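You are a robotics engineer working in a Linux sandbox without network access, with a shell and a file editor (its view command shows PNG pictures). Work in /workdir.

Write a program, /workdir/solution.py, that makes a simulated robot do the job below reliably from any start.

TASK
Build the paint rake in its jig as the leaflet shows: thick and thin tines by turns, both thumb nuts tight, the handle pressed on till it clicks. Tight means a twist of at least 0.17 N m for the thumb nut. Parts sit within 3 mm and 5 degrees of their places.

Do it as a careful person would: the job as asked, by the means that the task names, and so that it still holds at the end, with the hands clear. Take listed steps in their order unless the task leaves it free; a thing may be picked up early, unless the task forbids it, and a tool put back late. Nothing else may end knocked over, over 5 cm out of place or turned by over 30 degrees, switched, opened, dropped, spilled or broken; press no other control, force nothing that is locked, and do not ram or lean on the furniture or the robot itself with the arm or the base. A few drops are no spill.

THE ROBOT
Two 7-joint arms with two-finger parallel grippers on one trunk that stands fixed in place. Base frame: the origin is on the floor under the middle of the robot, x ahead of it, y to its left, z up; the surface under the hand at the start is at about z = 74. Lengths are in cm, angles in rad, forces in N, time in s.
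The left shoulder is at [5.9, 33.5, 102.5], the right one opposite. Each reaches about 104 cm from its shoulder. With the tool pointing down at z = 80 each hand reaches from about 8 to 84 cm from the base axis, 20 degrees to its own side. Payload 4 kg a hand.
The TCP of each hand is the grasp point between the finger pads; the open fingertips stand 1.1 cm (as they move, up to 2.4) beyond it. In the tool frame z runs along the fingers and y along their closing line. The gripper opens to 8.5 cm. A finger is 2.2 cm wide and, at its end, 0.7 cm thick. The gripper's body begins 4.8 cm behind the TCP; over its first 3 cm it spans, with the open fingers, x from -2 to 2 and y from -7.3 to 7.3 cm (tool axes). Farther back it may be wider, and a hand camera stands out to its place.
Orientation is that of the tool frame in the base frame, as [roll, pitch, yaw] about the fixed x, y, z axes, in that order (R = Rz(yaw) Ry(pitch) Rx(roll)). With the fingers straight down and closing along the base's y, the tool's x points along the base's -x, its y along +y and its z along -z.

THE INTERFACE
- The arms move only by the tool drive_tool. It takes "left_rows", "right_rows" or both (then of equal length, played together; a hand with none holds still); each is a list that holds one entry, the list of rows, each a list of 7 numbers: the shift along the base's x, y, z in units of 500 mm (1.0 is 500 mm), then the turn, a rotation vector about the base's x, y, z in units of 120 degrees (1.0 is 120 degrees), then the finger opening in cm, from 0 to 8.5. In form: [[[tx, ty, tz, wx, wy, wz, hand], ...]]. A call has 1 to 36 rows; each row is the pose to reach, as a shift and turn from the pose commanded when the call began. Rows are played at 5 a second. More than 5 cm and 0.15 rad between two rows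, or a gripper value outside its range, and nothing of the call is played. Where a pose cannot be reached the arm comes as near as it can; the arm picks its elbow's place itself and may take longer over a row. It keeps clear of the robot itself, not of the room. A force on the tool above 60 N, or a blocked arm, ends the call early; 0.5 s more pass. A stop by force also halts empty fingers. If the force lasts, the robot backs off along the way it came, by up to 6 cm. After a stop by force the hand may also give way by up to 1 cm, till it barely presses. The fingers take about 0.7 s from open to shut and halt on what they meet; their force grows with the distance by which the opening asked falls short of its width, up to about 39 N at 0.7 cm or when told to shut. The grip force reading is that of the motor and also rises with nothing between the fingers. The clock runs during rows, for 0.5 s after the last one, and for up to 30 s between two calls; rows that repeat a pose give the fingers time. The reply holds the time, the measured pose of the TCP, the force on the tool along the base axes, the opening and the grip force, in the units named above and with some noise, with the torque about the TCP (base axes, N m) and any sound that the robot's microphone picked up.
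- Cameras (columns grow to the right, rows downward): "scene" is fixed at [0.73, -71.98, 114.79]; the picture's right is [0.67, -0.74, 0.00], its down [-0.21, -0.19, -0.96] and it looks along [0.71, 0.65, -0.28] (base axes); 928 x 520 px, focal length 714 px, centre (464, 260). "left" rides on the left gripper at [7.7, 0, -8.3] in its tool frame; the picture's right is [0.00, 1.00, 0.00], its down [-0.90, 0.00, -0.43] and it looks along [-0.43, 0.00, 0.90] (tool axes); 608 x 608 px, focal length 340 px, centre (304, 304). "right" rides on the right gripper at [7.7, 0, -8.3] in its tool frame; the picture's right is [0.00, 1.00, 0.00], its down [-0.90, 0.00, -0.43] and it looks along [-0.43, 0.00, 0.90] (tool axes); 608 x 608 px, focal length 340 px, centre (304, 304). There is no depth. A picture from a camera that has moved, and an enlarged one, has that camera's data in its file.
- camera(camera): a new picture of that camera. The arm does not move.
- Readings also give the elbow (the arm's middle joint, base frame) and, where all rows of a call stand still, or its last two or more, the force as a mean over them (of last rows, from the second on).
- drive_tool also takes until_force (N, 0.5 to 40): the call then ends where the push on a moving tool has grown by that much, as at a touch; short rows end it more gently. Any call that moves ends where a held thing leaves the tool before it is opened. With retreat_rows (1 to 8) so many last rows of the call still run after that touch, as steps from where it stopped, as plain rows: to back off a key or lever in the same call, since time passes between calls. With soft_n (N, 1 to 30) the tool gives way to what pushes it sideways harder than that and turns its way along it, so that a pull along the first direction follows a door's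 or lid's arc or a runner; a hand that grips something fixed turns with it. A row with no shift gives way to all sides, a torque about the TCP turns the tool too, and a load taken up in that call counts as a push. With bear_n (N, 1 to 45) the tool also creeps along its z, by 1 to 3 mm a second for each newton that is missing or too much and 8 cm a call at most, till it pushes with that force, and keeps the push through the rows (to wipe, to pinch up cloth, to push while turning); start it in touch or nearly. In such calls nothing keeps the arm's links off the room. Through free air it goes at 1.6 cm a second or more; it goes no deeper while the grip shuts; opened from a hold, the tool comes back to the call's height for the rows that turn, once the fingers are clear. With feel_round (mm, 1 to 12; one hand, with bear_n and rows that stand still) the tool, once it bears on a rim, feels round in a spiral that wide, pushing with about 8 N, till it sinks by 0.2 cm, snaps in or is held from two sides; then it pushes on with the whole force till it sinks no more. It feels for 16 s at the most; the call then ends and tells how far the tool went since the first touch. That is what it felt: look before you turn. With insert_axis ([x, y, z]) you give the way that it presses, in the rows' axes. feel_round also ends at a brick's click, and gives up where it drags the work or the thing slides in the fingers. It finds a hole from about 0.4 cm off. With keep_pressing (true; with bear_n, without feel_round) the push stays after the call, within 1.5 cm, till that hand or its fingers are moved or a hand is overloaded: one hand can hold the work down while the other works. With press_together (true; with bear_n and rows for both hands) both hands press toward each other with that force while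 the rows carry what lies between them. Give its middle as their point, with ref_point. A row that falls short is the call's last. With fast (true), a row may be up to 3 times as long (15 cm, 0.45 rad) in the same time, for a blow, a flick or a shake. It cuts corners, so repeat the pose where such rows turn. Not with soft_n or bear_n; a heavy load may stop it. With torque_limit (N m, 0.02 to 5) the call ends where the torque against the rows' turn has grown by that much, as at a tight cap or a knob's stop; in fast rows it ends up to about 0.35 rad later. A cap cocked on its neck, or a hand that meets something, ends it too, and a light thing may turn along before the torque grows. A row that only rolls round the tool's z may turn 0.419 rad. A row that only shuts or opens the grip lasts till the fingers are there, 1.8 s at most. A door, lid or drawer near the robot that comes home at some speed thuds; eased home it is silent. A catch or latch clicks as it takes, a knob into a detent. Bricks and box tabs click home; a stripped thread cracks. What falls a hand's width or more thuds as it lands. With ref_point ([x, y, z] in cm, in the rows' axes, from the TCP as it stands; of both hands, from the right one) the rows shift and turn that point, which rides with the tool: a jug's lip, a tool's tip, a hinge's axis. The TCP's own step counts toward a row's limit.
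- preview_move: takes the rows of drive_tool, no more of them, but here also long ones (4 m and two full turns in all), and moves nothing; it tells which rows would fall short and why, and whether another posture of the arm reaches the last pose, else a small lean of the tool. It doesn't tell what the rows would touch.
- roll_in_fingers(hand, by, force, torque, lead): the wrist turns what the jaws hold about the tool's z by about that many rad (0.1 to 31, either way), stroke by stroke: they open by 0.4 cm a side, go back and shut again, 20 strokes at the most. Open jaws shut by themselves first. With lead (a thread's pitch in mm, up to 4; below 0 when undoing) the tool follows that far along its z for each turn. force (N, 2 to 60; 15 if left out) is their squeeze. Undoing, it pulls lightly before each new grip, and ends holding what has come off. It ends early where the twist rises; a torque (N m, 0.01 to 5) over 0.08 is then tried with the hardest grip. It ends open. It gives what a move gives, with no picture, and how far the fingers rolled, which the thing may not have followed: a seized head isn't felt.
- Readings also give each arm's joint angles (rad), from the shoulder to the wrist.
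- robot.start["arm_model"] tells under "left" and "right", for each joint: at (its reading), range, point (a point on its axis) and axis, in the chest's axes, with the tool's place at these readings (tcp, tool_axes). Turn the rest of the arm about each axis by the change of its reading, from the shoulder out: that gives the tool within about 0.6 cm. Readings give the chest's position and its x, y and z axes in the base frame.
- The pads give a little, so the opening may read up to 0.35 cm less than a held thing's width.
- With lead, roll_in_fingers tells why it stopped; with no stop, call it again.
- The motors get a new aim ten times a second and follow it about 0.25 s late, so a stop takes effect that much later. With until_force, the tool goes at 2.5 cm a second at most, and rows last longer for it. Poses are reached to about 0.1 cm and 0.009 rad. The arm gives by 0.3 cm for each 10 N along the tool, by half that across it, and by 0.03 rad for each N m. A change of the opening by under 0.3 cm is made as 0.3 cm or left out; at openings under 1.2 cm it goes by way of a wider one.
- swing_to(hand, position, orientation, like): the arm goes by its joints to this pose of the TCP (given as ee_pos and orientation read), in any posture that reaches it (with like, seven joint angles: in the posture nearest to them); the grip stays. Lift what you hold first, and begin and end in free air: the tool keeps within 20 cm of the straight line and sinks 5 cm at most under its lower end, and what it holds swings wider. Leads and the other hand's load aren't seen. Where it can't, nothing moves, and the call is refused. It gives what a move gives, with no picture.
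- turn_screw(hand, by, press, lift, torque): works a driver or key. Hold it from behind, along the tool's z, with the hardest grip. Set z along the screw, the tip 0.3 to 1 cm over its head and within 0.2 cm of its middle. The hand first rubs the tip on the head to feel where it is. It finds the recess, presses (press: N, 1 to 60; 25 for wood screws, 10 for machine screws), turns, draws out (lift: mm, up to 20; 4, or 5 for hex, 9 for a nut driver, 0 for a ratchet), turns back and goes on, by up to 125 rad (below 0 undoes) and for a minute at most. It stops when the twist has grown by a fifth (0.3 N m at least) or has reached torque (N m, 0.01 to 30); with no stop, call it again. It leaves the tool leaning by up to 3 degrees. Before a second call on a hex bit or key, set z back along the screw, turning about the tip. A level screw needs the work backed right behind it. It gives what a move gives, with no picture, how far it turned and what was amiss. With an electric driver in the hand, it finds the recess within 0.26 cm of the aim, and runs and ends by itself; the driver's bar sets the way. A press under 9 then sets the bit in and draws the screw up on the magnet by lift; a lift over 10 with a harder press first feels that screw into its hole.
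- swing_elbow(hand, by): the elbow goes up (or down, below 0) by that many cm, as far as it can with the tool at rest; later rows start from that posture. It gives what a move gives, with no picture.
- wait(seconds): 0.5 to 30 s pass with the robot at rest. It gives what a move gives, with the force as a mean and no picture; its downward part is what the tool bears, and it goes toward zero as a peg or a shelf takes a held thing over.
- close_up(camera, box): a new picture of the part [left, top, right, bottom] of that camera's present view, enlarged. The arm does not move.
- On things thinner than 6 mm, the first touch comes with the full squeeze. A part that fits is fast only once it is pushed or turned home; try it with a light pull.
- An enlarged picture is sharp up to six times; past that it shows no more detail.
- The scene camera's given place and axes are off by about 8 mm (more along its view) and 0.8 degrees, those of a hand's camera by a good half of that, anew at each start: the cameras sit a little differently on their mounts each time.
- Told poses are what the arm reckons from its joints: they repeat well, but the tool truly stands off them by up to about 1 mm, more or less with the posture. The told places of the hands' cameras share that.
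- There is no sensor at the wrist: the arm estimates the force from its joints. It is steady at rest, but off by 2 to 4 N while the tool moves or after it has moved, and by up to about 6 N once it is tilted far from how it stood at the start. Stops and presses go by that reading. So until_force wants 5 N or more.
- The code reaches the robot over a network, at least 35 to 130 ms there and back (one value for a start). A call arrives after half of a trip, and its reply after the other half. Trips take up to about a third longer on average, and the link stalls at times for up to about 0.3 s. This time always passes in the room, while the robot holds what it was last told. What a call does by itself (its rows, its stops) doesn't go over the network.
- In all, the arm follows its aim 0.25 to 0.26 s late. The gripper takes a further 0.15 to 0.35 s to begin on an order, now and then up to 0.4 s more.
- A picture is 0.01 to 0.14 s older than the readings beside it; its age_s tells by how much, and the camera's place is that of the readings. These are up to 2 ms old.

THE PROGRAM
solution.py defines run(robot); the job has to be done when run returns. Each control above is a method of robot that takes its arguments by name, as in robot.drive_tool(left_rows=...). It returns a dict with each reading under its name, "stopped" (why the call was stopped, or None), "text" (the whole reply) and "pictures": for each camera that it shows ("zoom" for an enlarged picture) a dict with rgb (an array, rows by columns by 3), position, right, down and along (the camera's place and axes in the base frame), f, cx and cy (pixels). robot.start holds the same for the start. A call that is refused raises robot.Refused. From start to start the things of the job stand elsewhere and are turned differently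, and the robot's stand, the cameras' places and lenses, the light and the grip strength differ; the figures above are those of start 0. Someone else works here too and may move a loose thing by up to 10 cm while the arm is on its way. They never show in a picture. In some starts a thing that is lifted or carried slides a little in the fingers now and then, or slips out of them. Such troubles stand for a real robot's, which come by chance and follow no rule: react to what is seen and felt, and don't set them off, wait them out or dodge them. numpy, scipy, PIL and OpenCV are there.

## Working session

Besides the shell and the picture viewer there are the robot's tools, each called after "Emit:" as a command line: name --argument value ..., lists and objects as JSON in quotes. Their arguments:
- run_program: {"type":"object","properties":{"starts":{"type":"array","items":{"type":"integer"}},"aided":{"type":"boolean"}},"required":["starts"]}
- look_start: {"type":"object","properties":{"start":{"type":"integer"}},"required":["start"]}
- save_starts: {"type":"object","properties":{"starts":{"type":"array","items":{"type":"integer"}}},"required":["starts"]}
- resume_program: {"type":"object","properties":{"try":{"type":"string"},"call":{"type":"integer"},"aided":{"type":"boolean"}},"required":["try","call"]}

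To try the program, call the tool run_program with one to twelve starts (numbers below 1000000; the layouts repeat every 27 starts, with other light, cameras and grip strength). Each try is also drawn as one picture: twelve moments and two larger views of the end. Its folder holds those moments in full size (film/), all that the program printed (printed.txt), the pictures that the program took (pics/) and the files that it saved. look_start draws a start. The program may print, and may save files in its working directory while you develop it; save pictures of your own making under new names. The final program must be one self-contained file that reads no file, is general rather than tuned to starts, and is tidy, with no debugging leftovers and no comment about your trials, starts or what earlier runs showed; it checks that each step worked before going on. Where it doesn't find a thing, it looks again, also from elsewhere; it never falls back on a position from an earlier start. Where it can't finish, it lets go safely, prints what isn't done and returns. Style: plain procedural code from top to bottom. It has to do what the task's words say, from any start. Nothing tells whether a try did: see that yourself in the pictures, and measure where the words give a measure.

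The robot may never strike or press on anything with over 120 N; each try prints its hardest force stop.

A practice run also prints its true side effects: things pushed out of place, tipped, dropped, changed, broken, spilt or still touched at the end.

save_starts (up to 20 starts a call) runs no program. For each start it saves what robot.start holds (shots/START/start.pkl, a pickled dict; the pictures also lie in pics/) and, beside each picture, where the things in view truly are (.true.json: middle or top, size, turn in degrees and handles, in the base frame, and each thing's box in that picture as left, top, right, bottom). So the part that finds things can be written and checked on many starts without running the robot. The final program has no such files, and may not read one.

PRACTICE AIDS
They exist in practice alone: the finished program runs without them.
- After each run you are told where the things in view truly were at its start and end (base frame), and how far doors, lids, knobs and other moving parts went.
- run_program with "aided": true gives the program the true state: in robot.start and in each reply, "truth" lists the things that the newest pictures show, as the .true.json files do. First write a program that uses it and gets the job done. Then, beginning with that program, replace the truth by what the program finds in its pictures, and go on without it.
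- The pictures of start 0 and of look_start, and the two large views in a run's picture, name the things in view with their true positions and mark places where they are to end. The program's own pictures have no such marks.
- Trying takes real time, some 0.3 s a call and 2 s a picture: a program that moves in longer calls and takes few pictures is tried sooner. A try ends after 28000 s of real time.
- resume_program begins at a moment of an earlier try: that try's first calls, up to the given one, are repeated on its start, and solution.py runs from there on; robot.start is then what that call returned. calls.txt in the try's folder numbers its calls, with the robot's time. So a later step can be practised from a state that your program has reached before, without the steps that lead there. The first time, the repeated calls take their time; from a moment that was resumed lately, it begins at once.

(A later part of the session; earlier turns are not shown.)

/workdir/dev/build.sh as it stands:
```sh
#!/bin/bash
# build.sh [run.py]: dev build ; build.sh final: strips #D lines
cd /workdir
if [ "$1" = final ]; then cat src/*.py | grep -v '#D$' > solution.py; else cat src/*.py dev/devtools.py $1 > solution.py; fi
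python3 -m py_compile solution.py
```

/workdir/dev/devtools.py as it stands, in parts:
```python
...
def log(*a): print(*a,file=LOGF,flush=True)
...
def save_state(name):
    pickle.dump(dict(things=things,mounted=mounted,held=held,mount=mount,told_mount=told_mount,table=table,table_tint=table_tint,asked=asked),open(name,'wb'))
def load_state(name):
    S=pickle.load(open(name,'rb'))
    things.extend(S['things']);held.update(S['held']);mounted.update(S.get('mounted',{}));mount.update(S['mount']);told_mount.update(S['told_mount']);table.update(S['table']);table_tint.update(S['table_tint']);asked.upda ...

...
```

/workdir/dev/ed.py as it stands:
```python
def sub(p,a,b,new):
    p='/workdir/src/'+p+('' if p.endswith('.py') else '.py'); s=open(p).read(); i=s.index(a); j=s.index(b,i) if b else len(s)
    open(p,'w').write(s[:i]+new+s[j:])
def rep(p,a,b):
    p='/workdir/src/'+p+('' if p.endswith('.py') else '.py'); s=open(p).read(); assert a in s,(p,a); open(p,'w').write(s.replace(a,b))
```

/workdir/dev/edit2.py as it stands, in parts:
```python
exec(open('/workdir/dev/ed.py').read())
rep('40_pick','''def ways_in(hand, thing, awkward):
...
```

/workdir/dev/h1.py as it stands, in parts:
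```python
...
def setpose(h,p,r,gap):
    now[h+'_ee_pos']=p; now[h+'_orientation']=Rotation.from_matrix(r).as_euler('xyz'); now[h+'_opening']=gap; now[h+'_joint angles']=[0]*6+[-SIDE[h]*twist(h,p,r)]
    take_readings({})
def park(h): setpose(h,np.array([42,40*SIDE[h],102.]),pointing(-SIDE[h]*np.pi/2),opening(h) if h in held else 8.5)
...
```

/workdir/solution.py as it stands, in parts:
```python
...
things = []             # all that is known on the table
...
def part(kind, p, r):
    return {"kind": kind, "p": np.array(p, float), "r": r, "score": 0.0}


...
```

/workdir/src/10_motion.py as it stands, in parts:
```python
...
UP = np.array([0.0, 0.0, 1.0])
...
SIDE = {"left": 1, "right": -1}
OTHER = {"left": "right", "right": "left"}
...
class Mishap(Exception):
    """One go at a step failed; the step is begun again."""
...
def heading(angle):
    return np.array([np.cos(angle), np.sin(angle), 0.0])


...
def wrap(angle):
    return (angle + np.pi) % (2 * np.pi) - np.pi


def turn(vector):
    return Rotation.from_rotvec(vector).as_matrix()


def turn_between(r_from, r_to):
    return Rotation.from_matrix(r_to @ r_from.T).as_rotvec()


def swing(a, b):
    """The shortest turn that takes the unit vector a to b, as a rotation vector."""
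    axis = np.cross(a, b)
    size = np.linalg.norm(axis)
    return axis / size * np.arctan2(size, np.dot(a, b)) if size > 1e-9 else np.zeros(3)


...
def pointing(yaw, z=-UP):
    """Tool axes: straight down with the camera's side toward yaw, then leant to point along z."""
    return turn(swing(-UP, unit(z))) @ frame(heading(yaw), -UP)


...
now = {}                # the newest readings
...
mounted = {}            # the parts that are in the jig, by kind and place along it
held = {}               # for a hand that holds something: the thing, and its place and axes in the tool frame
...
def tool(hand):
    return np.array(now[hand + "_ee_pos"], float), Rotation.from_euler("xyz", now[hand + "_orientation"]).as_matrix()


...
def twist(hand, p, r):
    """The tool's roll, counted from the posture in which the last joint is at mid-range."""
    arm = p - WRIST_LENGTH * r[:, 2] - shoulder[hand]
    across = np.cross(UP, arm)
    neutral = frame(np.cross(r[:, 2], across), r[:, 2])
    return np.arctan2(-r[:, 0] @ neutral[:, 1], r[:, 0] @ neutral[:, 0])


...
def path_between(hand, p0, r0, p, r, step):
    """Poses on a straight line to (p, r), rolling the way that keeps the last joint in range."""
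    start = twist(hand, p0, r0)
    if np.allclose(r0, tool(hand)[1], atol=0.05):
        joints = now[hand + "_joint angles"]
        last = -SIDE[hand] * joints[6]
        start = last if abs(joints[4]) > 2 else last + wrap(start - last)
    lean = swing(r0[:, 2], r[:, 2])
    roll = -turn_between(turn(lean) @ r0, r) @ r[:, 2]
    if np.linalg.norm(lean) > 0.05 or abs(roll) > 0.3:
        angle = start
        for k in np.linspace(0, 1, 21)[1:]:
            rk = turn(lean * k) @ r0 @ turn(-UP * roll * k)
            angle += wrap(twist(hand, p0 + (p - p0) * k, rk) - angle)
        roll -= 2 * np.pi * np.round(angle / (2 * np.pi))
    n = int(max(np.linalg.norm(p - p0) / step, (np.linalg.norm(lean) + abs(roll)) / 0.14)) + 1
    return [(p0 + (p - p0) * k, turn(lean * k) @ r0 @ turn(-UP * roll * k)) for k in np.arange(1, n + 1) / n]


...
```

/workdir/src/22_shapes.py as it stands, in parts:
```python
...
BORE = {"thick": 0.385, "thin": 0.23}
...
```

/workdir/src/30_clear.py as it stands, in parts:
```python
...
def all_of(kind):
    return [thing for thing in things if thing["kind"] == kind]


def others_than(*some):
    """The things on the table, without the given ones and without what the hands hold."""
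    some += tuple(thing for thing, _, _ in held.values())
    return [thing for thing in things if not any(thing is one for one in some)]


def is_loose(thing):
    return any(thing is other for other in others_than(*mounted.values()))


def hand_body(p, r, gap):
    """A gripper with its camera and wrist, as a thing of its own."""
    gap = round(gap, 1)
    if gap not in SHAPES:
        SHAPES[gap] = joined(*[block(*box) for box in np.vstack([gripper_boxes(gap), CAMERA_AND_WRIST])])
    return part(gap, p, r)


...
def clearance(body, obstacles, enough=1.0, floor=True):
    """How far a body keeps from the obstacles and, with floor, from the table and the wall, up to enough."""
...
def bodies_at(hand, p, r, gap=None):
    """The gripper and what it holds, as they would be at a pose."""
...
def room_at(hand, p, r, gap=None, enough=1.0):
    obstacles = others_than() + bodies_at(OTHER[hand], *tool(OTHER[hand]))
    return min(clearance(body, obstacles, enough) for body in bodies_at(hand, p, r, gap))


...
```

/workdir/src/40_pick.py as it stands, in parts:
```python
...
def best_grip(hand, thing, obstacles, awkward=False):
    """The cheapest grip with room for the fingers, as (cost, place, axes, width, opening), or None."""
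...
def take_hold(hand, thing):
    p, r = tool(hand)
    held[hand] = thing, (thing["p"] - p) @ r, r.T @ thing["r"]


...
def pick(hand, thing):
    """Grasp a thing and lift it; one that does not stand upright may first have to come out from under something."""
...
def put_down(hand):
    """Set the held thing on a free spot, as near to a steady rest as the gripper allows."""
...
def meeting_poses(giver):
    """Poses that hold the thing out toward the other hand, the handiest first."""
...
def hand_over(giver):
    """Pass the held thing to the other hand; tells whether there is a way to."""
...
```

```bash
cd /workdir; cut -c1-140 runs/041_start59/elbow.txt | sed 's/  */ /g' | head -3; cat > dev/r9.py <<'E'
real_run=run
MAX_MISHAPS=16
real_lay_in=lay_in; real_easiest=easiest; real_line_up=line_up; real_see_jig=see_jig
DONE=set()
def shove(tag,group):
    if tag in DONE: return
    DONE.add(tag)
    if RNG.random()>0.75: return
    d=heading(RNG.uniform(0,6.28))*RNG.choice([1.5,3,6,10]); a=turn(UP*RNG.uniform(-.15,.15)); c=group[0]['p'].copy()
    for t in group: t.update(p=c+d+a@(t['p']-c),r=a@t['r'])
    log('SHOVE',tag,d); print('shove',tag,d[:2].round(0))
def easiest(kind):
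    hand,thing=real_easiest(kind)
    if kind in BORE:
        if len(mounted)==2: shove('rack',all_of('rack')+[t for t in things if t['kind'] in BORE and is_loose(t)])
    else: shove(kind,[thing])
    return hand,thing
def line_up(hand,along):
    if len(mounted)==WHEN: shove('jig',all_of('jig')+list(mounted.values()))
    return real_line_up(hand,along)
def lay_in(kind,along):
    if kind=='clamp' and 'flip' not in DONE and FLIP:
        DONE.add('flip'); global offered_face,ready_to_mount
        DONE.add('clamp')
        hand,thing=easiest(kind); park(OTHER[hand]); pick(hand,thing)
        keep=offered_face
        for face in ([0,1.,0],[0,0,-1.]):
            offered_face=lambda g: np.array(face)
            print('flip',hand_over(hand)); hand=OTHER[hand]
        offered_face=keep
        put_down(hand); raise Mishap('flipped')
    real_lay_in(kind,along)
def run(bot):
    global RNG,WHEN,FLIP
    RNG=np.random.default_rng(int(abs(bot.start['pictures']['scene']['position'][0])*1e4)); WHEN=RNG.choice([0,0,3,8,9,11]); FLIP=RNG.random()<0.6
    real_run(bot); save_state('state.pkl')
E
dev/build.sh dev/r9.py
```

```text
drive 741 left [ 41. 31. 102.] z [ 0. -0. -1.] elbow [ 36. 58. 117.] sw 106 tw -1.20 [-0.7 1.2 -2.2 1.8 -2.1 -2. 3. ]
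swing 752 left [ 42. 40. 102.] z [ 0. -0. -1.] elbow [ 13. 36. 144.] sw 2 tw -1.76 [-0.3 0.2 -0.2 1.8 0. 1.2 1.7]
drive 756 left [52. 10. 95.] z [-0. -0. -1.] elbow [ 26. 21. 138.] sw -5 tw 0.47 [ 0.6 0.6 0.2 1.4 -0.1 1.2 -0.4]
```

Emit:
run_program --starts '[84,86,89,92]'

```text
start 84: the program ran to its end; ended at 1802 s after 997 calls; force stops 0; side effects: none; picture: runs/042_start84/film.png
truly, at the start (base frame, cm): rake jig middle [63.9, 13.5, 77.3], turned 143.0 degrees; rake spine middle [58.7, -22.4, 77.1], turned -89.0 degrees; thick tine middle [62.5, 31.4, 77.6], turned -90.0 degrees; thin tine middle [67.5, 44.6, 77.6], turned -90.0 degrees; thick tine middle [62.5, 44.6, 77.6], turned -90.0 degrees; thin tine middle [67.5, 35.8, 77.6], turned -90.0 degrees; thick tine middle [67.5, 40.2, 77.6], turned -90.0 degrees; thin tine middle [62.5, 35.8, 77.6], turned -90.0 degrees; thick tine middle [62.5, 40.2, 77.6], turned -90.0 degrees; clamp bar middle [65.6, -20.7, 76.1], turned -95.0 degrees; thumb nut middle [71.9, -8.9, 75.5], turned 9.0 degrees; thumb nut middle [71.1, -16.8, 75.5], turned -100.0 degrees; rake handle middle [81.2, -29.9, 75.4], turned 147.0 degrees; parts board middle [67.3, -20.8, 74.4], turned -95.0 degrees; parts board middle [65.5, 38.0, 76.5], turned -90.0 degrees; leaflet middle [92.8, 2.6, 87.3], turned -95.0 degrees
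truly, at the end (base frame, cm): rake jig middle [64.0, 13.1, 77.3], turned 143.0 degrees; rake spine middle [64.0, 13.2, 82.0], turned 143.0 degrees; clamp bar middle [63.9, 13.2, 83.4], turned 144.0 degrees; thumb nut middle [55.8, 19.3, 83.8], turned -57.0 degrees; thumb nut middle [72.2, 7.1, 83.8], turned -172.0 degrees; rake handle middle [63.9, 13.2, 87.1], turned 89.0 degrees; parts board middle [65.4, 38.0, 76.5], turned -90.0 degrees; parts board middle [67.3, -20.8, 74.4], turned -95.0 degrees; paint-stained t-shirt middle [71.0, 63.5, 79.4], its own corners (two of the hem, then the upper outer ends) [[73.1, 72.8, 74.2], [72.8, 69.2, 74.1], [63.2, 73.3, 76.1], [69.4, 73.0, 74.2]], the middle of its top edge [71.2, 58.6, 83.9], 12% lying open
shove spine [ 2. -2.]
t135 ('spine', 0) the spine is not where it was
shove jig [-4.  9.]
t245 ('spine', 0) the jig is not where it was
shove rack [0. 3.]
t394 ('thick', -2.4) the thick is not where it was
flip True
flip True
t732 ('clamp', 0) flipped
shove nut [1. 1.]
t924 (-10.2,) the nut is not where it was
shove handle [10. -3.]
t1573 () no room to grip the handle
The rake is built.

start 86: the program ran to its end; ended at 1803 s after 1003 calls; force stops 0; side effects: none; picture: runs/042_start86/film.png
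truly, at the start (base frame, cm): rake jig middle [58.1, 6.1, 77.3], turned -3.0 degrees; rake spine middle [47.6, -33.9, 75.0], turned 83.0 degrees; thick tine middle [57.5, 21.4, 77.6], turned -90.0 degrees; thin tine middle [62.5, 34.6, 77.6], turned -90.0 degrees; thick tine middle [57.5, 34.6, 77.6], turned -90.0 degrees; thin tine middle [62.5, 25.8, 77.6], turned -90.0 degrees; thick tine middle [62.5, 30.2, 77.6], turned -90.0 degrees; thin tine middle [57.5, 25.8, 77.6], turned -90.0 degrees; thick tine middle [57.5, 30.2, 77.6], turned -90.0 degrees; clamp bar middle [60.9, -29.9, 76.1], turned -94.0 degrees; thumb nut middle [70.4, -18.1, 75.5], turned 15.0 degrees; thumb nut middle [67.7, -26.9, 75.5], turned -58.0 degrees; rake handle middle [72.1, -37.6, 76.1], turned -2.0 degrees; parts board middle [62.6, -30.1, 74.4], turned -94.0 degrees; parts board middle [60.5, 28.0, 76.5], turned -90.0 degrees
truly, at the end (base frame, cm): rake jig middle [56.9, 6.3, 77.3], turned -3.0 degrees; rake spine middle [56.8, 6.3, 82.0], turned -3.0 degrees; thick tine middle [64.1, 6.0, 79.7], turned -47.0 degrees; thin tine middle [52.1, 6.5, 79.7], turned -48.0 degrees; thick tine middle [49.6, 6.6, 79.7], turned -47.0 degrees; thin tine middle [56.8, 6.3, 79.7], turned -48.0 degrees; thick tine middle [59.2, 6.2, 79.7], turned -48.0 degrees; thin tine middle [61.6, 6.1, 79.7], turned -38.0 degrees; thick tine middle [54.4, 6.4, 79.7], turned -51.0 degrees; clamp bar middle [56.8, 6.4, 83.4], turned 178.0 degrees; thumb nut middle [46.7, 6.8, 83.8], turned -115.0 degrees; thumb nut middle [67.0, 5.9, 83.8], turned -37.0 degrees; rake handle middle [56.8, 6.4, 87.1], turned -90.0 degrees; parts board middle [60.5, 28.0, 76.5], turned -90.0 degrees; parts board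 middle [62.5, -30.1, 74.4], turned -94.0 degrees; paint-stained t-shirt middle [66.0, 53.5, 79.4], its own corners (two of the hem, then the upper outer ends) [[68.1, 62.9, 74.2], [67.7, 59.2, 74.1], [58.2, 63.3, 76.1], [64.4, 63.0, 74.2]], the middle of its top edge [66.2, 48.6, 83.9], 12% lying open
shove spine [-1.  1.]
t144 ('spine', 0) the fingers met something beside the spine
shove rack [1. 1.]
t353 ('thick', -2.4) the thick is not where it was
flip True
flip True
t668 ('clamp', 0) flipped
t753 ('clamp', 0) the fingers missed the clamp
shove nut [ 7. -7.]
t964 (-10.2,) no room to grip the nut
shove handle [-2.  2.]
t1620 () the handle is not where it was
The rake is built.

start 89: the program ran to its end; ended at 940 s after 599 calls; force stops 0; side effects: none; picture: runs/042_start89/film.png
truly, at the start (base frame, cm): rake jig middle [59.3, 0.0, 77.3], turned 59.0 degrees; rake spine middle [62.0, -33.5, 77.1], turned -84.0 degrees; thick tine middle [62.5, 21.4, 77.6], turned -90.0 degrees; thin tine middle [67.5, 34.6, 77.6], turned -90.0 degrees; thick tine middle [62.5, 34.6, 77.6], turned -90.0 degrees; thin tine middle [67.5, 25.8, 77.6], turned -90.0 degrees; thick tine middle [67.5, 30.2, 77.6], turned -90.0 degrees; thin tine middle [62.5, 25.8, 77.6], turned -90.0 degrees; thick tine middle [62.5, 30.2, 77.6], turned -90.0 degrees; clamp bar middle [67.8, -32.9, 76.1], turned -84.0 degrees; thumb nut middle [77.0, -25.4, 75.5], turned 105.0 degrees; thumb nut middle [75.2, -30.1, 75.5], turned -84.0 degrees; rake handle middle [74.8, -35.7, 76.3], turned -98.0 degrees; parts board middle [65.5, 28.0, 76.5], turned -90.0 degrees
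truly, at the end (base frame, cm): rake jig middle [57.4, -3.5, 77.3], turned 60.0 degrees; rake spine middle [57.4, -3.5, 82.0], turned -120.0 degrees; thick tine middle [64.4, 16.4, 74.5], turned 86.0 degrees; thin tine middle [67.5, 34.6, 77.6], turned -90.0 degrees; thick tine middle [58.6, -1.4, 79.7], turned -170.0 degrees; thin tine middle [67.5, 25.8, 77.6], turned -90.0 degrees; thick tine middle [56.2, -5.6, 79.7], turned -157.0 degrees; thin tine middle [62.5, 25.8, 77.6], turned -90.0 degrees; thick tine middle [53.8, -9.8, 79.7], turned -160.0 degrees; clamp bar middle [67.8, -32.9, 76.1], turned -84.0 degrees; thumb nut middle [77.0, -25.4, 75.5], turned 105.0 degrees; thumb nut middle [75.2, -30.1, 75.5], turned -84.0 degrees; rake handle middle [74.0, -35.6, 76.3], turned 173.0 degrees; parts board middle [65.5, 28.0, 76.5], turned -90.0 degrees; paint-stained t-shirt middle [71.0, 53.5, 79.4], its own corners (two of the hem, then the upper outer ends) [[73.1, 62.8, 74.2], [72.7, 59.2, 74.1], [63.2, 63.3, 76.1], [69.4, 63.0, 74.2]], the middle of its top edge [71.2, 48.6, 83.9], 12% lying open; parts board middle [69.4, -32.7, 74.4], turned -84.0 degrees
shove spine [-0. -1.]
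t130 ('spine', 0) the spine is not where it was
t246 ('thick', -7.2) the thick slipped out of the fingers
shove rack [2. 2.]
t353 ('thick', -2.4) the thick is not where it was
t488 ('thick', 7.2) a thick tine is not found where a hand can grip it
t548 ('thick', 7.2) a thick tine is not found where a hand can grip it
t613 ('thick', 7.2) a thick tine is not found where a hand can grip it
t679 ('thick', 7.2) a thick tine is not found where a hand can grip it
t744 ('thick', 7.2) a thick tine is not found where a hand can grip it
t810 ('thick', 7.2) a thick tine is not found where a hand can grip it
t876 ('thick', 7.2) a thick tine is not found where a hand can grip it
t940 ('thick', 7.2) a thick tine is not found where a hand can grip it
Stopped: a thick tine is not found where a hand can grip it. Not done: put in a thick tine; put in a thin tine; put in a thin tine; put in a thin tine; lay the clamp bar on; screw a thumb nut on; screw a thumb nut on; tighten the thumb nuts; press the handle on; slide the jig back to its place; look the rake over.

start 92: the program ran to its end; ended at 2715 s after 1752 calls; force stops 0; side effects: none; picture: runs/042_start92/film.png
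truly, at the start (base frame, cm): rake jig middle [54.4, 9.7, 77.3], turned -9.0 degrees; rake spine middle [55.9, -36.3, 77.1], turned 99.0 degrees; thick tine middle [57.5, 26.4, 77.6], turned -90.0 degrees; thin tine middle [62.5, 39.6, 77.6], turned -90.0 degrees; thick tine middle [57.5, 39.6, 77.6], turned -90.0 degrees; thin tine middle [62.5, 30.8, 77.6], turned -90.0 degrees; thick tine middle [62.5, 35.2, 77.6], turned -90.0 degrees; thin tine middle [57.5, 30.8, 77.6], turned -90.0 degrees; thick tine middle [57.5, 35.2, 77.6], turned -90.0 degrees; clamp bar middle [61.7, -25.1, 76.1], turned -87.0 degrees; thumb nut middle [68.2, -12.5, 75.5], turned 139.0 degrees; thumb nut middle [66.3, -18.4, 75.5], turned 108.0 degrees; rake handle middle [67.8, -28.7, 76.3], turned -81.0 degrees; parts board middle [60.5, 33.0, 76.5], turned -90.0 degrees; parts board middle [63.4, -25.0, 74.4], turned -87.0 degrees
truly, at the end (base frame, cm): rake jig middle [53.7, 4.5, 77.3], turned -8.0 degrees; rake spine middle [53.8, 4.5, 82.0], turned -8.0 degrees; thick tine middle [60.9, 3.5, 79.7], turned -59.0 degrees; thick tine middle [46.6, 5.5, 79.7], turned -104.0 degrees; thin tine middle [53.8, 4.5, 79.7], turned -51.0 degrees; thick tine middle [56.1, 4.1, 79.7], turned -55.0 degrees; thin tine middle [58.5, 3.8, 79.7], turned -52.0 degrees; thick tine middle [51.4, 4.8, 79.7], turned -53.0 degrees; clamp bar middle [53.7, 4.5, 83.4], turned 172.0 degrees; thumb nut middle [43.7, 5.9, 83.8], turned -2.0 degrees; thumb nut middle [63.9, 3.1, 83.8], turned 104.0 degrees; rake handle middle [41.1, -21.0, 75.4], turned -92.0 degrees; parts board middle [60.5, 33.0, 76.5], turned -90.0 degrees; paint-stained t-shirt middle [66.0, 58.5, 79.4], its own corners (two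 of the hem, then the upper outer ends) [[68.1, 67.9, 74.2], [67.7, 64.2, 74.1], [58.2, 68.3, 76.1], [64.4, 68.0, 74.2]], the middle of its top edge [66.2, 53.6, 83.9], 12% lying open; parts board middle [63.4, -25.0, 74.4], turned -87.0 degrees
shove spine [ 1. -0.]
t125 ('spine', 0) the spine is not where it was
shove rack [ 1. -3.]
t263 ('thick', -2.4) the thick is not where it was
t407 ('thick', 7.2) the thick slipped out of the fingers
t642 ('clamp', 0) the clamp slipped out of the fingers
shove nut [1. 0.]
t747 (-10.2,) the nut is not where it was
shove jig [-0. 10.]
t821 (-10.2,) the place of the nut is out of reach
shove handle [10. -2.]
t1484 () the handle is not where it was
t1669 () the handle cannot be gripped the right way
t1851 () the handle cannot be gripped the right way
t2036 () the handle cannot be gripped the right way
t2171 () the handle slipped out of the fingers
t2346 () the handle cannot be gripped the right way
t2528 () the handle cannot be gripped the right way
t2709 () the handle cannot be gripped the right way
Stopped: the handle cannot be gripped the right way. Not done: press the handle on; slide the jig back to its place; look the rake over.
```

```bash
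cd /workdir; awk '/MISHAP t1484/{f=1} f' runs/042_start92/log.txt | grep -v -E "stock (jig|board|rack|leaf|thick|thin|spine|clamp|nut)|call drive_tool .'until|look handle|hold handle" | head -24 | cut -c1-220; echo ------; awk '/MISHAP t246/{f=1} f' runs/042_start89/log.txt | grep -E "stock thick|closer|MISHAP|stock rack" | head -40 | cut -c1-200
```

```text
MISHAP t1484 the handle is not where it was
  stock handle [ 66.43 -24.92  76.27] [ 0.16 -0.99 -0.02] yaw-19 s0.83
  grasp right handle colour [np.float32(0.51)] cost 3.4 z [-0. -0. -1.] tips [-0.99 -0.06  1.12] gap 4.4
  put down handle from [ 66.55 -24.94  79.3 ] at [ 48.   -21.    73.99] z [-0.02  0.   -1.  ]
  grasp right handle colour [np.float32(0.88)] cost 3.3 z [-0. -0. -1.] tips [-1.   -0.08  1.12] gap 4.4
  put down handle from [ 47.95 -20.75  78.39] at [ 45.   -21.    73.99] z [-0.02 -0.   -1.  ]
  grasp right handle colour [np.float32(0.88)] cost 3.3 z [-0. -0. -1.] tips [-1.03 -0.08  1.13] gap 4.4
  put down handle from [ 45.08 -21.06  78.32] at [ 45.   -21.    73.99] z [-0.02  0.   -1.  ]
  grasp right handle colour [np.float32(0.9)] cost 3.3 z [-0. -0. -1.] tips [-0.98 -0.07  1.11] gap 4.4
  put down handle from [ 45.03 -20.97  78.28] at [ 45.   -21.    73.99] z [-0.02  0.   -1.  ]
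  grasp right handle colour [np.float32(0.89)] cost 3.3 z [-0. -0. -1.] tips [-1.01 -0.08  1.13] gap 4.4
  put down handle from [ 44.91 -21.08  78.37] at [ 45.   -21.    73.99] z [-0.02  0.   -1.  ]
  grasp right handle colour [np.float32(0.9)] cost 3.3 z [-0. -0. -1.] tips [-1.   -0.09  1.13] gap 4.4
  put down handle from [ 45.01 -21.07  78.35] at [ 45.   -21.    73.99] z [-0.02  0.   -1.  ]
MISHAP t1669 the handle cannot be gripped the right way
  stock handle [ 44.87 -20.95  75.28] [-1.    0.   -0.02] yaw129 s0.81
  grasp right handle colour [np.float32(0.89)] cost 3.3 z [-0. -0. -1.] tips [-1.01  0.05  1.13] gap 4.4
  put down handle from [ 44.97 -21.01  78.33] at [ 45.   -21.    73.99] z [-0.02 -0.   -1.  ]
  grasp right handle colour [np.float32(0.88)] cost 3.3 z [-0. -0. -1.] tips [-1.    0.07  1.12] gap 4.4
  put down handle from [ 44.97 -21.1   78.41] at [ 45.   -21.    73.99] z [-0.03  0.   -1.  ]
  grasp right handle colour [np.float32(0.88)] cost 3.3 z [-0. -0. -1.] tips [-0.98  0.08  1.12] gap 4.4
  put down handle from [ 44.98 -20.95  78.41] at [ 45.   -21.    73.99] z [-0.02 -0.   -1.  ]
  grasp right handle colour [np.float32(0.89)] cost 3.3 z [-0. -0. -1.] tips [-0.93  0.09  1.09] gap 4.4
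  put down handle from [ 44.99 -20.83  78.31] at [ 45.   -21.    73.99] z [-0.01  0.   -1.  ]
------
MISHAP t246 the thick slipped out of the fingers
  stock rack [65.55 27.96 73.9 ] [-0. -0.  1.] yaw90 s0.74
  stock thick [62.53 34.54 79.15] [-0.01 -0.01  1.  ] yaw9 s0.87
  stock thick [62.53 30.18 79.1 ] [-0.01 -0.    1.  ] yaw-6 s0.86
  stock thick [67.55 30.18 79.09] [-0.01 -0.    1.  ] yaw-6 s0.84
  stock thick [65.94 16.41 74.47] [ 1.   -0.1  -0.01] yaw-77 s0.77
MISHAP t353 the thick is not where it was
  stock rack [65.55 27.95 73.89] [-0. -0.  1.] yaw90 s0.74
  stock thick [53.86 -9.82 81.2 ] [0. 0. 1.] yaw60 s0.83
  stock thick [62.54 34.55 79.15] [-0.01 -0.01  1.  ] yaw7 s0.86
  stock thick [67.59 30.22 78.94] [-0.01 -0.01  1.  ] yaw13 s0.84
  stock thick [65.92 16.42 74.51] [ 1.   -0.09  0.03] yaw160 s0.77
MISHAP t488 a thick tine is not found where a hand can grip it
  stock rack [65.54 27.95 73.92] [0. 0. 1.] yaw90 s0.75
  stock thick [53.84 -9.82 81.22] [0.01 0.   1.  ] yaw60 s0.83
  stock thick [58.59 -1.45 81.18] [ 0.01 -0.    1.  ] yaw60 s0.83
  stock thick [56.19 -5.69 81.18] [-0.  0.  1.] yaw60 s0.84
  stock thick [65.87 16.39 74.64] [ 0.99 -0.1   0.07] yaw135 s0.78
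MISHAP t548 a thick tine is not found where a hand can grip it
  stock rack [65.54 27.95 73.93] [-0. -0.  1.] yaw90 s0.65
  stock thick [53.86 -9.81 81.17] [ 0.01 -0.    1.  ] yaw60 s0.83
  stock thick [58.62 -1.44 81.14] [ 0.01 -0.    1.  ] yaw60 s0.83
  stock thick [56.21 -5.68 81.14] [-0.  0.  1.] yaw60 s0.84
  stock thick [65.92 16.37 74.53] [ 0.99 -0.1   0.05] yaw94 s0.77
MISHAP t613 a thick tine is not found where a hand can grip it
  stock rack [65.52 27.96 73.93] [-0.  0.  1.] yaw90 s0.74
  stock thick [53.85 -9.84 81.24] [0.01 0.   1.  ] yaw60 s0.83
  stock thick [58.6  -1.47 81.19] [0. 0. 1.] yaw60 s0.83
  stock thick [56.19 -5.71 81.2 ] [-0.    0.01  1.  ] yaw60 s0.84
  stock thick [65.9  16.45 74.51] [ 1.   -0.08  0.01] yaw92 s0.79
MISHAP t679 a thick tine is not found where a hand can grip it
  stock rack [65.55 27.96 73.92] [-0. -0.  1.] yaw90 s0.75
  stock thick [53.85 -9.82 81.18] [0.01 0.   1.  ] yaw60 s0.83
  stock thick [58.61 -1.46 81.15] [0.01 0.   1.  ] yaw60 s0.83
  stock thick [56.2  -5.7  81.15] [-0.    0.01  1.  ] yaw60 s0.84
  stock thick [65.89 16.39 74.56] [ 0.99 -0.1   0.07] yaw99 s0.77
MISHAP t744 a thick tine is not found where a hand can grip it
  stock rack [65.54 27.96 73.91] [-0. -0.  1.] yaw90 s0.66
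  stock thick [53.85 -9.81 81.27] [0.01 0.   1.  ] yaw60 s0.83
  stock thick [58.59 -1.44 81.22] [0. 0. 1.] yaw60 s0.83
```

```bash
cd /workdir; cat > dev/h2.py <<'E'
exec(open('/workdir/dev/h1.py').read().split("CASES=")[0])
exec(open('/workdir/dev/devtools.py').read().split("def save_state")[1].split("class Sab")[0].join(["def save_state",""]))
load_state('/workdir/runs/042_start92/state9.pkl'); held.clear()
now['left_opening']=now['right_opening']=8.5; park('left');park('right')
h,t=easiest('handle'); g=best_grip(h,t,others_than(t)); setpose(h,g[1],g[2],g[3]); take_hold(h,t); setpose(h,g[1]+3*UP,g[2],g[3])
print(h,held[h][1:],all_of('jig')[0]['p'])
P=meeting_poses(h); print(len(P)); t0=time.time()
for i,(p,r) in enumerate(P):
    gr,load=bodies_at(h,p,r); room=room_at(h,p,r,enough=3); grip=best_grip(OTHER[h],load,others_than()+[gr]) if room>=3 else None
    c=grip and clearance(hand_body(*grip[1:3],grip[4]),others_than(),3)
    if i%25==0 or (c and c>=3): print(i,p.round(0),r[:,2].round(1),'room %.1f'%room,bool(grip),c,'%.0fs'%(time.time()-t0))
    if c and c>=3: break
# flipped wrist
h='left'; held.clear()
r=pointing(0)
for yaw in np.arange(0,6.3,.05):
    if abs(twist(h,np.array([38,-4,99.]),pointing(yaw))-0.88)<.03: r=pointing(yaw); print('yaw',yaw)
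setpose(h,np.array([38,-4,99.]),r,8.5); now['left_joint angles']=[0.4,0.6,-0.8,1.4,-2.7,-1.3,1.9]
print([round(twist(h,*q),1) for q in path_between(h,*tool(h),np.array([42,40,102.]),pointing(-np.pi/2),4)])
E
python3 dev/h2.py; sed -n '/^def path_between/,/^def go/p' src/10_motion.py | head -9
```

```text
right (array([1.1, 0. , 1.3]), array([[ 0.  ,  0.  , -1.  ],
       [-0.09, -1.  ,  0.  ],
       [-1.  ,  0.09,  0.  ]])) [53.7   4.56 74.04]
192
0 [56. -0. 87.] [-0.1  0.7 -0.7] room 2.0 False None 0s
17 [56. -0. 92.] [-0.2  0.7 -0.7] room 3.0 True 3 1s
yaw 0.0
[np.float64(0.7), np.float64(0.5), np.float64(0.3), np.float64(0.1), np.float64(-0.1), np.float64(-0.4), np.float64(-0.6), np.float64(-0.8), np.float64(-1.1), np.float64(-1.3), np.float64(-1.5), np.float64(-1.7)]
def path_between(hand, p0, r0, p, r, step):
    """Poses on a straight line to (p, r), rolling the way that keeps the last joint in range."""
    start = twist(hand, p0, r0)
    if np.allclose(r0, tool(hand)[1], atol=0.05):
        joints = now[hand + "_joint angles"]
        last = -SIDE[hand] * joints[6]
        start = last if abs(joints[4]) > 2 else last + wrap(start - last)
    lean = swing(r0[:, 2], r[:, 2])
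    roll = -turn_between(turn(lean) @ r0, r) @ r[:, 2]
```

```bash
cd /workdir; python3 - <<'E'
exec(open('/workdir/dev/ed.py').read())
sub('10_motion','def path_between(','    n = int(max(np.linalg.norm(p - p0) / step','''def path_between(hand, p0, r0, p, r, step):
    """Poses on a straight line to (p, r), rolling the way that keeps the last joint in range."""
    start = twist(hand, p0, r0)
    if np.allclose(r0, tool(hand)[1], atol=0.05):
        joints = now[hand + "_joint angles"]
        last, flipped = -SIDE[hand] * joints[6], abs(joints[4]) > 2
        start = last if flipped else last + wrap(start - last)
    lean = swing(r0[:, 2], r[:, 2])
    roll = -turn_between(turn(lean) @ r0, r) @ r[:, 2]
    if np.linalg.norm(lean) > 0.05 or abs(roll) > 0.3:
        twists = [twist(hand, p0 + (p - p0) * k, turn(lean * k) @ r0 @ turn(-UP * roll * k)) for k in np.linspace(0, 1, 21)]
        roll -= 2 * np.pi * np.round((start + wrap(np.diff(twists)).sum()) / (2 * np.pi))
''')
E
python3 dev/h2.py | tail -1 | sed 's/np.float64//g'; awk '/MISHAP t1484/{f=1} f' runs/042_start92/log.txt | grep -v -E "stock (jig|board|rack|leaf|thick|thin|spine|clamp|nut)" | sed -n 2,16p | cut -c1-200; awk '$2>1560 && $2<1600' runs/042_start92/elbow.txt | sed 's/  */ /g' | cut -c1-110
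```

```text
[(1.0), (1.1), (1.2), (1.3), (1.5), (1.6), (1.7), (1.8), (1.9), (2.0), (2.1), (2.2), (2.4), (2.5), (2.6), (2.7), (2.8), (2.9), (3.0), (3.1), (-3.1), (-3.0), (-2.9), (-2.8), (-2.7), (-2.6), (-2.5), (-2.4), (-2.3), (-2.2), (-2.1), (-2.0), (-1.9), (-1.7)]
  stock handle [ 66.43 -24.92  76.27] [ 0.16 -0.99 -0.02] yaw-19 s0.83
t1551 look handle p [ 66.49 -24.92  76.25] d [ 0.06 -0.01 -0.02] rot [ 0.12  0.55 -0.24] s0.86 n147 #121
t1553 look handle p [ 66.49 -24.92  76.24] d [-0.    0.   -0.01] rot [-0.29  1.1   0.04] s0.87 n297 #122
  grasp right handle colour [np.float32(0.51)] cost 3.4 z [-0. -0. -1.] tips [-0.99 -0.06  1.12] gap 4.4
  call drive_tool {'until_force': 10} t 1556.5 right [ 66.7  -25.99  77.52] F [-0.4  1.3  0.2] op 4.44  []
t1560 hold handle p [ 66.55 -24.94  79.3 ] d [-0.01  0.09 -0.01] rot [ 0.03 -0.11  0.74] s0.82 n128 #123
  put down handle from [ 66.55 -24.94  79.3 ] at [ 48.   -21.    73.99] z [-0.02  0.   -1.  ]
  call drive_tool {'until_force': 6} t 1569.3 right [ 46.96 -20.97  76.65] F [-0.3  1.3  4.5] op 2.76  []
t1573 look handle p [ 47.95 -20.77  75.35] d [-0.07  0.25 -0.02] rot [ 0.44 -0.96  0.18] s0.85 n147 #124
t1574 look handle p [ 47.96 -20.77  75.35] d [0.01 0.   0.01] rot [0.92 0.07 0.04] s0.86 n298 #125
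  grasp right handle colour [np.float32(0.88)] cost 3.3 z [-0. -0. -1.] tips [-1.   -0.08  1.12] gap 4.4
  call drive_tool {'until_force': 10} t 1577.0 right [ 46.85 -20.71  76.6 ] F [0.  2.2 0.1] op 4.39  []
t1581 hold handle p [ 47.95 -20.75  78.39] d [ 0.01 -0.   -0.  ] rot [ 0.02  0.29 -0.12] s0.83 n124 #126
  put down handle from [ 47.95 -20.75  78.39] at [ 45.   -21.    73.99] z [-0.02 -0.   -1.  ]
  call drive_tool {'until_force': 6} t 1587.5 right [ 43.95 -21.    76.61] F [-1.4  1.6  2.9] op 2.71 stopped in row 14 (right hand): the force on the tool change ["stopped in row 14 (right hand): the
drive 1566 right [ 47. -21. 81.] z [-0. -0. -1.] elbow [ 29. -24. 137.] sw -4 tw -0.30 [ 0.4 0.6 0.1 1.9 -0.1 
drive 1569 right [ 47. -21. 77.] z [-0. -0. -1.] elbow [ 32. -24. 135.] sw -3 tw -0.29 [ 0.4 0.7 0.1 1.9 -0.1 
drive 1570 right [ 47. -21. 77.] z [-0. -0. -1.] elbow [ 32. -24. 135.] sw -3 tw -0.29 [ 0.4 0.7 0.1 1.9 -0.1 
drive 1571 right [ 47. -21. 81.] z [-0. -0. -1.] elbow [ 29. -25. 137.] sw -3 tw -0.29 [ 0.4 0.6 0.1 1.9 -0.1 
drive 1573 right [ 47. -21. 84.] z [-0. -0. -1.] elbow [ 27. -25. 138.] sw -4 tw -0.31 [ 0.4 0.6 0.1 1.9 -0.1 
drive 1574 right [ 47. -21. 80.] z [-0. 0. -1.] elbow [ 29. -25. 136.] sw -3 tw -0.31 [ 0.4 0.6 0.1 1.9 -0.1 0
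drive 1575 right [ 47. -21. 80.] z [ 0. 0. -1.] elbow [ 29. -25. 136.] sw -3 tw -0.31 [ 0.4 0.6 0.1 1.9 -0.1 0
drive 1576 right [ 47. -21. 79.] z [ 0. -0. -1.] elbow [ 30. -24. 136.] sw -4 tw -0.32 [ 0.4 0.7 0.1 1.9 -0.1 
drive 1577 right [ 47. -21. 77.] z [ 0. -0. -1.] elbow [ 31. -24. 135.] sw -3 tw -0.32 [ 0.4 0.7 0.1 1.9 -0.1 
drive 1579 right [ 47. -21. 77.] z [ 0. -0. -1.] elbow [ 31. -24. 135.] sw -3 tw -0.32 [ 0.4 0.7 0.1 1.9 -0.1 
drive 1580 right [ 47. -21. 77.] z [ 0. -0. -1.] elbow [ 31. -24. 135.] sw -3 tw -0.32 [ 0.4 0.7 0.1 1.9 -0.1 
drive 1581 right [ 47. -21. 80.] z [ 0. -0. -1.] elbow [ 29. -24. 136.] sw -4 tw -0.32 [ 0.4 0.6 0.1 1.9 -0.1 
drive 1584 right [ 44. -21. 81.] z [-0. -0. -1.] elbow [ 27. -25. 138.] sw -3 tw -0.32 [ 0.4 0.6 0.1 2. -0.1 0
drive 1588 right [ 44. -21. 77.] z [-0. -0. -1.] elbow [ 30. -24. 136.] sw -3 tw -0.31 [ 0.4 0.7 0.1 2. -0.1 0
drive 1588 right [ 44. -21. 77.] z [-0. -0. -1.] elbow [ 30. -24. 136.] sw -3 tw -0.31 [ 0.4 0.7 0.1 2. -0.1 0
drive 1590 right [ 44. -21. 81.] z [-0. -0. -1.] elbow [ 28. -25. 138.] sw -3 tw -0.31 [ 0.4 0.6 0.1 2. -0.1 0
drive 1591 right [ 44. -21. 84.] z [-0. 0. -1.] elbow [ 25. -26. 139.] sw -3 tw -0.30 [ 0.4 0.5 0.1 2. -0.1 0.
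drive 1592 right [ 44. -21. 80.] z [-0. -0. -1.] elbow [ 28. -25. 137.] sw -3 tw -0.31 [ 0.4 0.6 0.1 2. -0.1 0
drive 1593 right [ 44. -21. 80.] z [-0. 0. -1.] elbow [ 28. -25. 137.] sw -3 tw -0.31 [ 0.4 0.6 0.1 2. -0.1 0.
drive 1594 right [ 44. -21. 79.] z [-0. 0. -1.] elbow [ 29. -25. 137.] sw -3 tw -0.31 [ 0.4 0.6 0.1 2. -0.1 0.
drive 1595 right [ 44. -21. 77.] z [ 0. -0. -1.] elbow [ 30. -24. 136.] sw -2 tw -0.31 [ 0.4 0.7 0.1 2. -0.1 0
drive 1596 right [ 44. -21. 77.] z [-0. 0. -1.] elbow [ 30. -24. 136.] sw -3 tw -0.31 [ 0.4 0.7 0.1 2. -0.1 0.
drive 1597 right [ 44. -21. 77.] z [-0. 0. -1.] elbow [ 30. -24. 136.] sw -2 tw -0.30 [ 0.4 0.7 0.1 2. -0.1 0.
drive 1598 right [ 44. -21. 77.] z [-0. 0. -1.] elbow [ 30. -24. 136.] sw -2 tw -0.30 [ 0.4 0.7 0.1 2. -0.1 0.
drive 1599 right [ 44. -21. 80.] z [ 0. -0. -1.] elbow [ 28. -25. 137.] sw -2 tw -0.30 [ 0.4 0.6 0.1 2. -0.1 0
```

```bash
cd /workdir; cat > dev/h3.py <<'E'
exec(open('/workdir/dev/h2.py').read().split("h,t=easiest")[0])
N=pickle.load(open('/workdir/runs/042_start92/n126.pkl','rb')); t=all_of('handle')[0]; t.update(N['new']); h='right'
setpose(h,*N['views'][0]['tool'],2.7); take_hold(h,t); print(held[h][1:],[(x['kind'],x['p'].round(0)) for x in things if x['kind'] not in BORE])
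P=meeting_poses(h); print(len(P)); t0=time.time()
for i,(p,r) in enumerate(P):
    gr,load=bodies_at(h,p,r); room=room_at(h,p,r,enough=3); grip=best_grip(OTHER[h],load,others_than()+[gr]) if room>=3 else None
    c=grip and clearance(hand_body(*grip[1:3],grip[4]),others_than(),3)
    if i%25==0 or (c and c>=3): print(i,p.round(0),r[:,2].round(1),'room %.1f'%room,bool(grip),c,'%.0fs'%(time.time()-t0))
    if c and c>=3: break
E
python3 dev/h3.py; diff <(sed -n '/^def hand_over/,/^    return True/p' runs/042_start92/solution.py) <(sed -n '/^def hand_over/,/^    return True/p' src/40_pick.py)
```

```text
(array([1.13, 0.03, 1.27]), array([[-0.02, -0.01, -1.  ],
       [ 0.08, -1.  ,  0.01],
       [-1.  , -0.08,  0.02]])) [('leaflet', array([78., -0., 74.])), ('board', array([ 63., -25.,  74.])), ('rack', array([60., 33., 74.])), ('jig', array([54.,  5., 74.])), ('spine', array([54.,  5., 80.])), ('clamp', array([54.,  5., 82.])), ('nut', array([44.,  6., 83.])), ('nut', array([64.,  3., 83.])), ('handle', array([ 48., -21.,  78.]))]
192
0 [56. -0. 87.] [-0.1  0.7 -0.7] room 2.0 False None 0s
17 [56. -0. 92.] [-0.2  0.7 -0.7] room 3.0 True 3 1s
```

```bash
cd /workdir; cat > dev/h3.py <<'E'
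exec(open('/workdir/dev/h2.py').read().split("h,t=easiest")[0])
import copy
for n in (123,126,129,132):
  for gap in (2.7,2.8):
    N=pickle.load(open('/workdir/runs/042_start92/n%d.pkl'%n,'rb')); t=part('handle',N['new']['p'],N['new']['r']); h='right'
    things[:]=N['things']+[t]; held.clear(); park('left')
    setpose(h,*N['views'][0]['tool'],gap); take_hold(h,t); t0=time.time()
    try: print(n,N['tag'],gap,hand_over(h))
    except Done as e: print(n,N['tag'],gap,e)
    print('  ',len(meeting_poses(h)),'%.1f'%(time.time()-t0),[(x['kind'],x['p'].round(0)) for x in things if x['kind'] in ('handle','leaflet','jig')])
E
python3 dev/h3.py; sed -n '/^def fetch/,/^def lay_in/p' runs/042_start92/solution.py | head -20
```

```text
123 hold 2.7 at [56. -0. 92.] bends 0.57 0.69/0.63 tw -1.8 -0.7
   192 1.0 [('leaflet', array([78., -0., 74.])), ('jig', array([54.,  5., 74.])), ('handle', array([56., -0., 90.]))]
123 hold 2.8 at [56. -0. 92.] bends 0.57 0.69/0.63 tw -1.8 -0.7
   192 1.0 [('leaflet', array([78., -0., 74.])), ('jig', array([54.,  5., 74.])), ('handle', array([56., -0., 90.]))]
126 hold 2.7 at [56. -0. 92.] bends 0.56 0.68/0.62 tw -1.9 -0.7
   192 1.0 [('leaflet', array([78., -0., 74.])), ('jig', array([54.,  5., 74.])), ('handle', array([56.,  0., 90.]))]
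126 hold 2.8 at [56. -0. 92.] bends 0.56 0.68/0.62 tw -1.9 -0.7
   192 1.0 [('leaflet', array([78., -0., 74.])), ('jig', array([54.,  5., 74.])), ('handle', array([56.,  0., 90.]))]
129 hold 2.7 at [56. -0. 92.] bends 0.57 0.68/0.62 tw -1.8 -0.7
   192 1.0 [('leaflet', array([78., -0., 74.])), ('jig', array([54.,  5., 74.])), ('handle', array([56., -0., 90.]))]
129 hold 2.8 at [56. -0. 92.] bends 0.57 0.68/0.62 tw -1.8 -0.7
   192 1.0 [('leaflet', array([78., -0., 74.])), ('jig', array([54.,  5., 74.])), ('handle', array([56., -0., 90.]))]
132 hold 2.7 at [56. -0. 92.] bends 0.57 0.68/0.63 tw -1.8 -0.7
   192 1.0 [('leaflet', array([78., -0., 74.])), ('jig', array([54.,  5., 74.])), ('handle', array([56.,  0., 90.]))]
132 hold 2.8 at [56. -0. 92.] bends 0.57 0.68/0.63 tw -1.8 -0.7
   192 1.0 [('leaflet', array([78., -0., 74.])), ('jig', array([54.,  5., 74.])), ('handle', array([56.,  0., 90.]))]
def fetch(kind, along):
    """Get a part into a hand so that it can be mounted; gives that hand."""
    for _ in range(6):
        if not held:
            hand, thing = easiest(kind)
            park(OTHER[hand])
            pick(hand, thing)
        (hand, (thing, _, _)), = held.items()
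        if is_wound_up(hand):
            park(hand)
        r = tool(hand)[1]
        if ready_to_mount(thing, r) and seating_axes(hand, seat_of(kind, along)) is not None:
            return hand
        if kind == "nut" or slant_of(thing, r) < 0.9 or not hand_over(hand):
            put_down(hand)
    raise Mishap("%s cannot be gripped the right way" % NAMES[kind])


def lay_in(kind, along):
```

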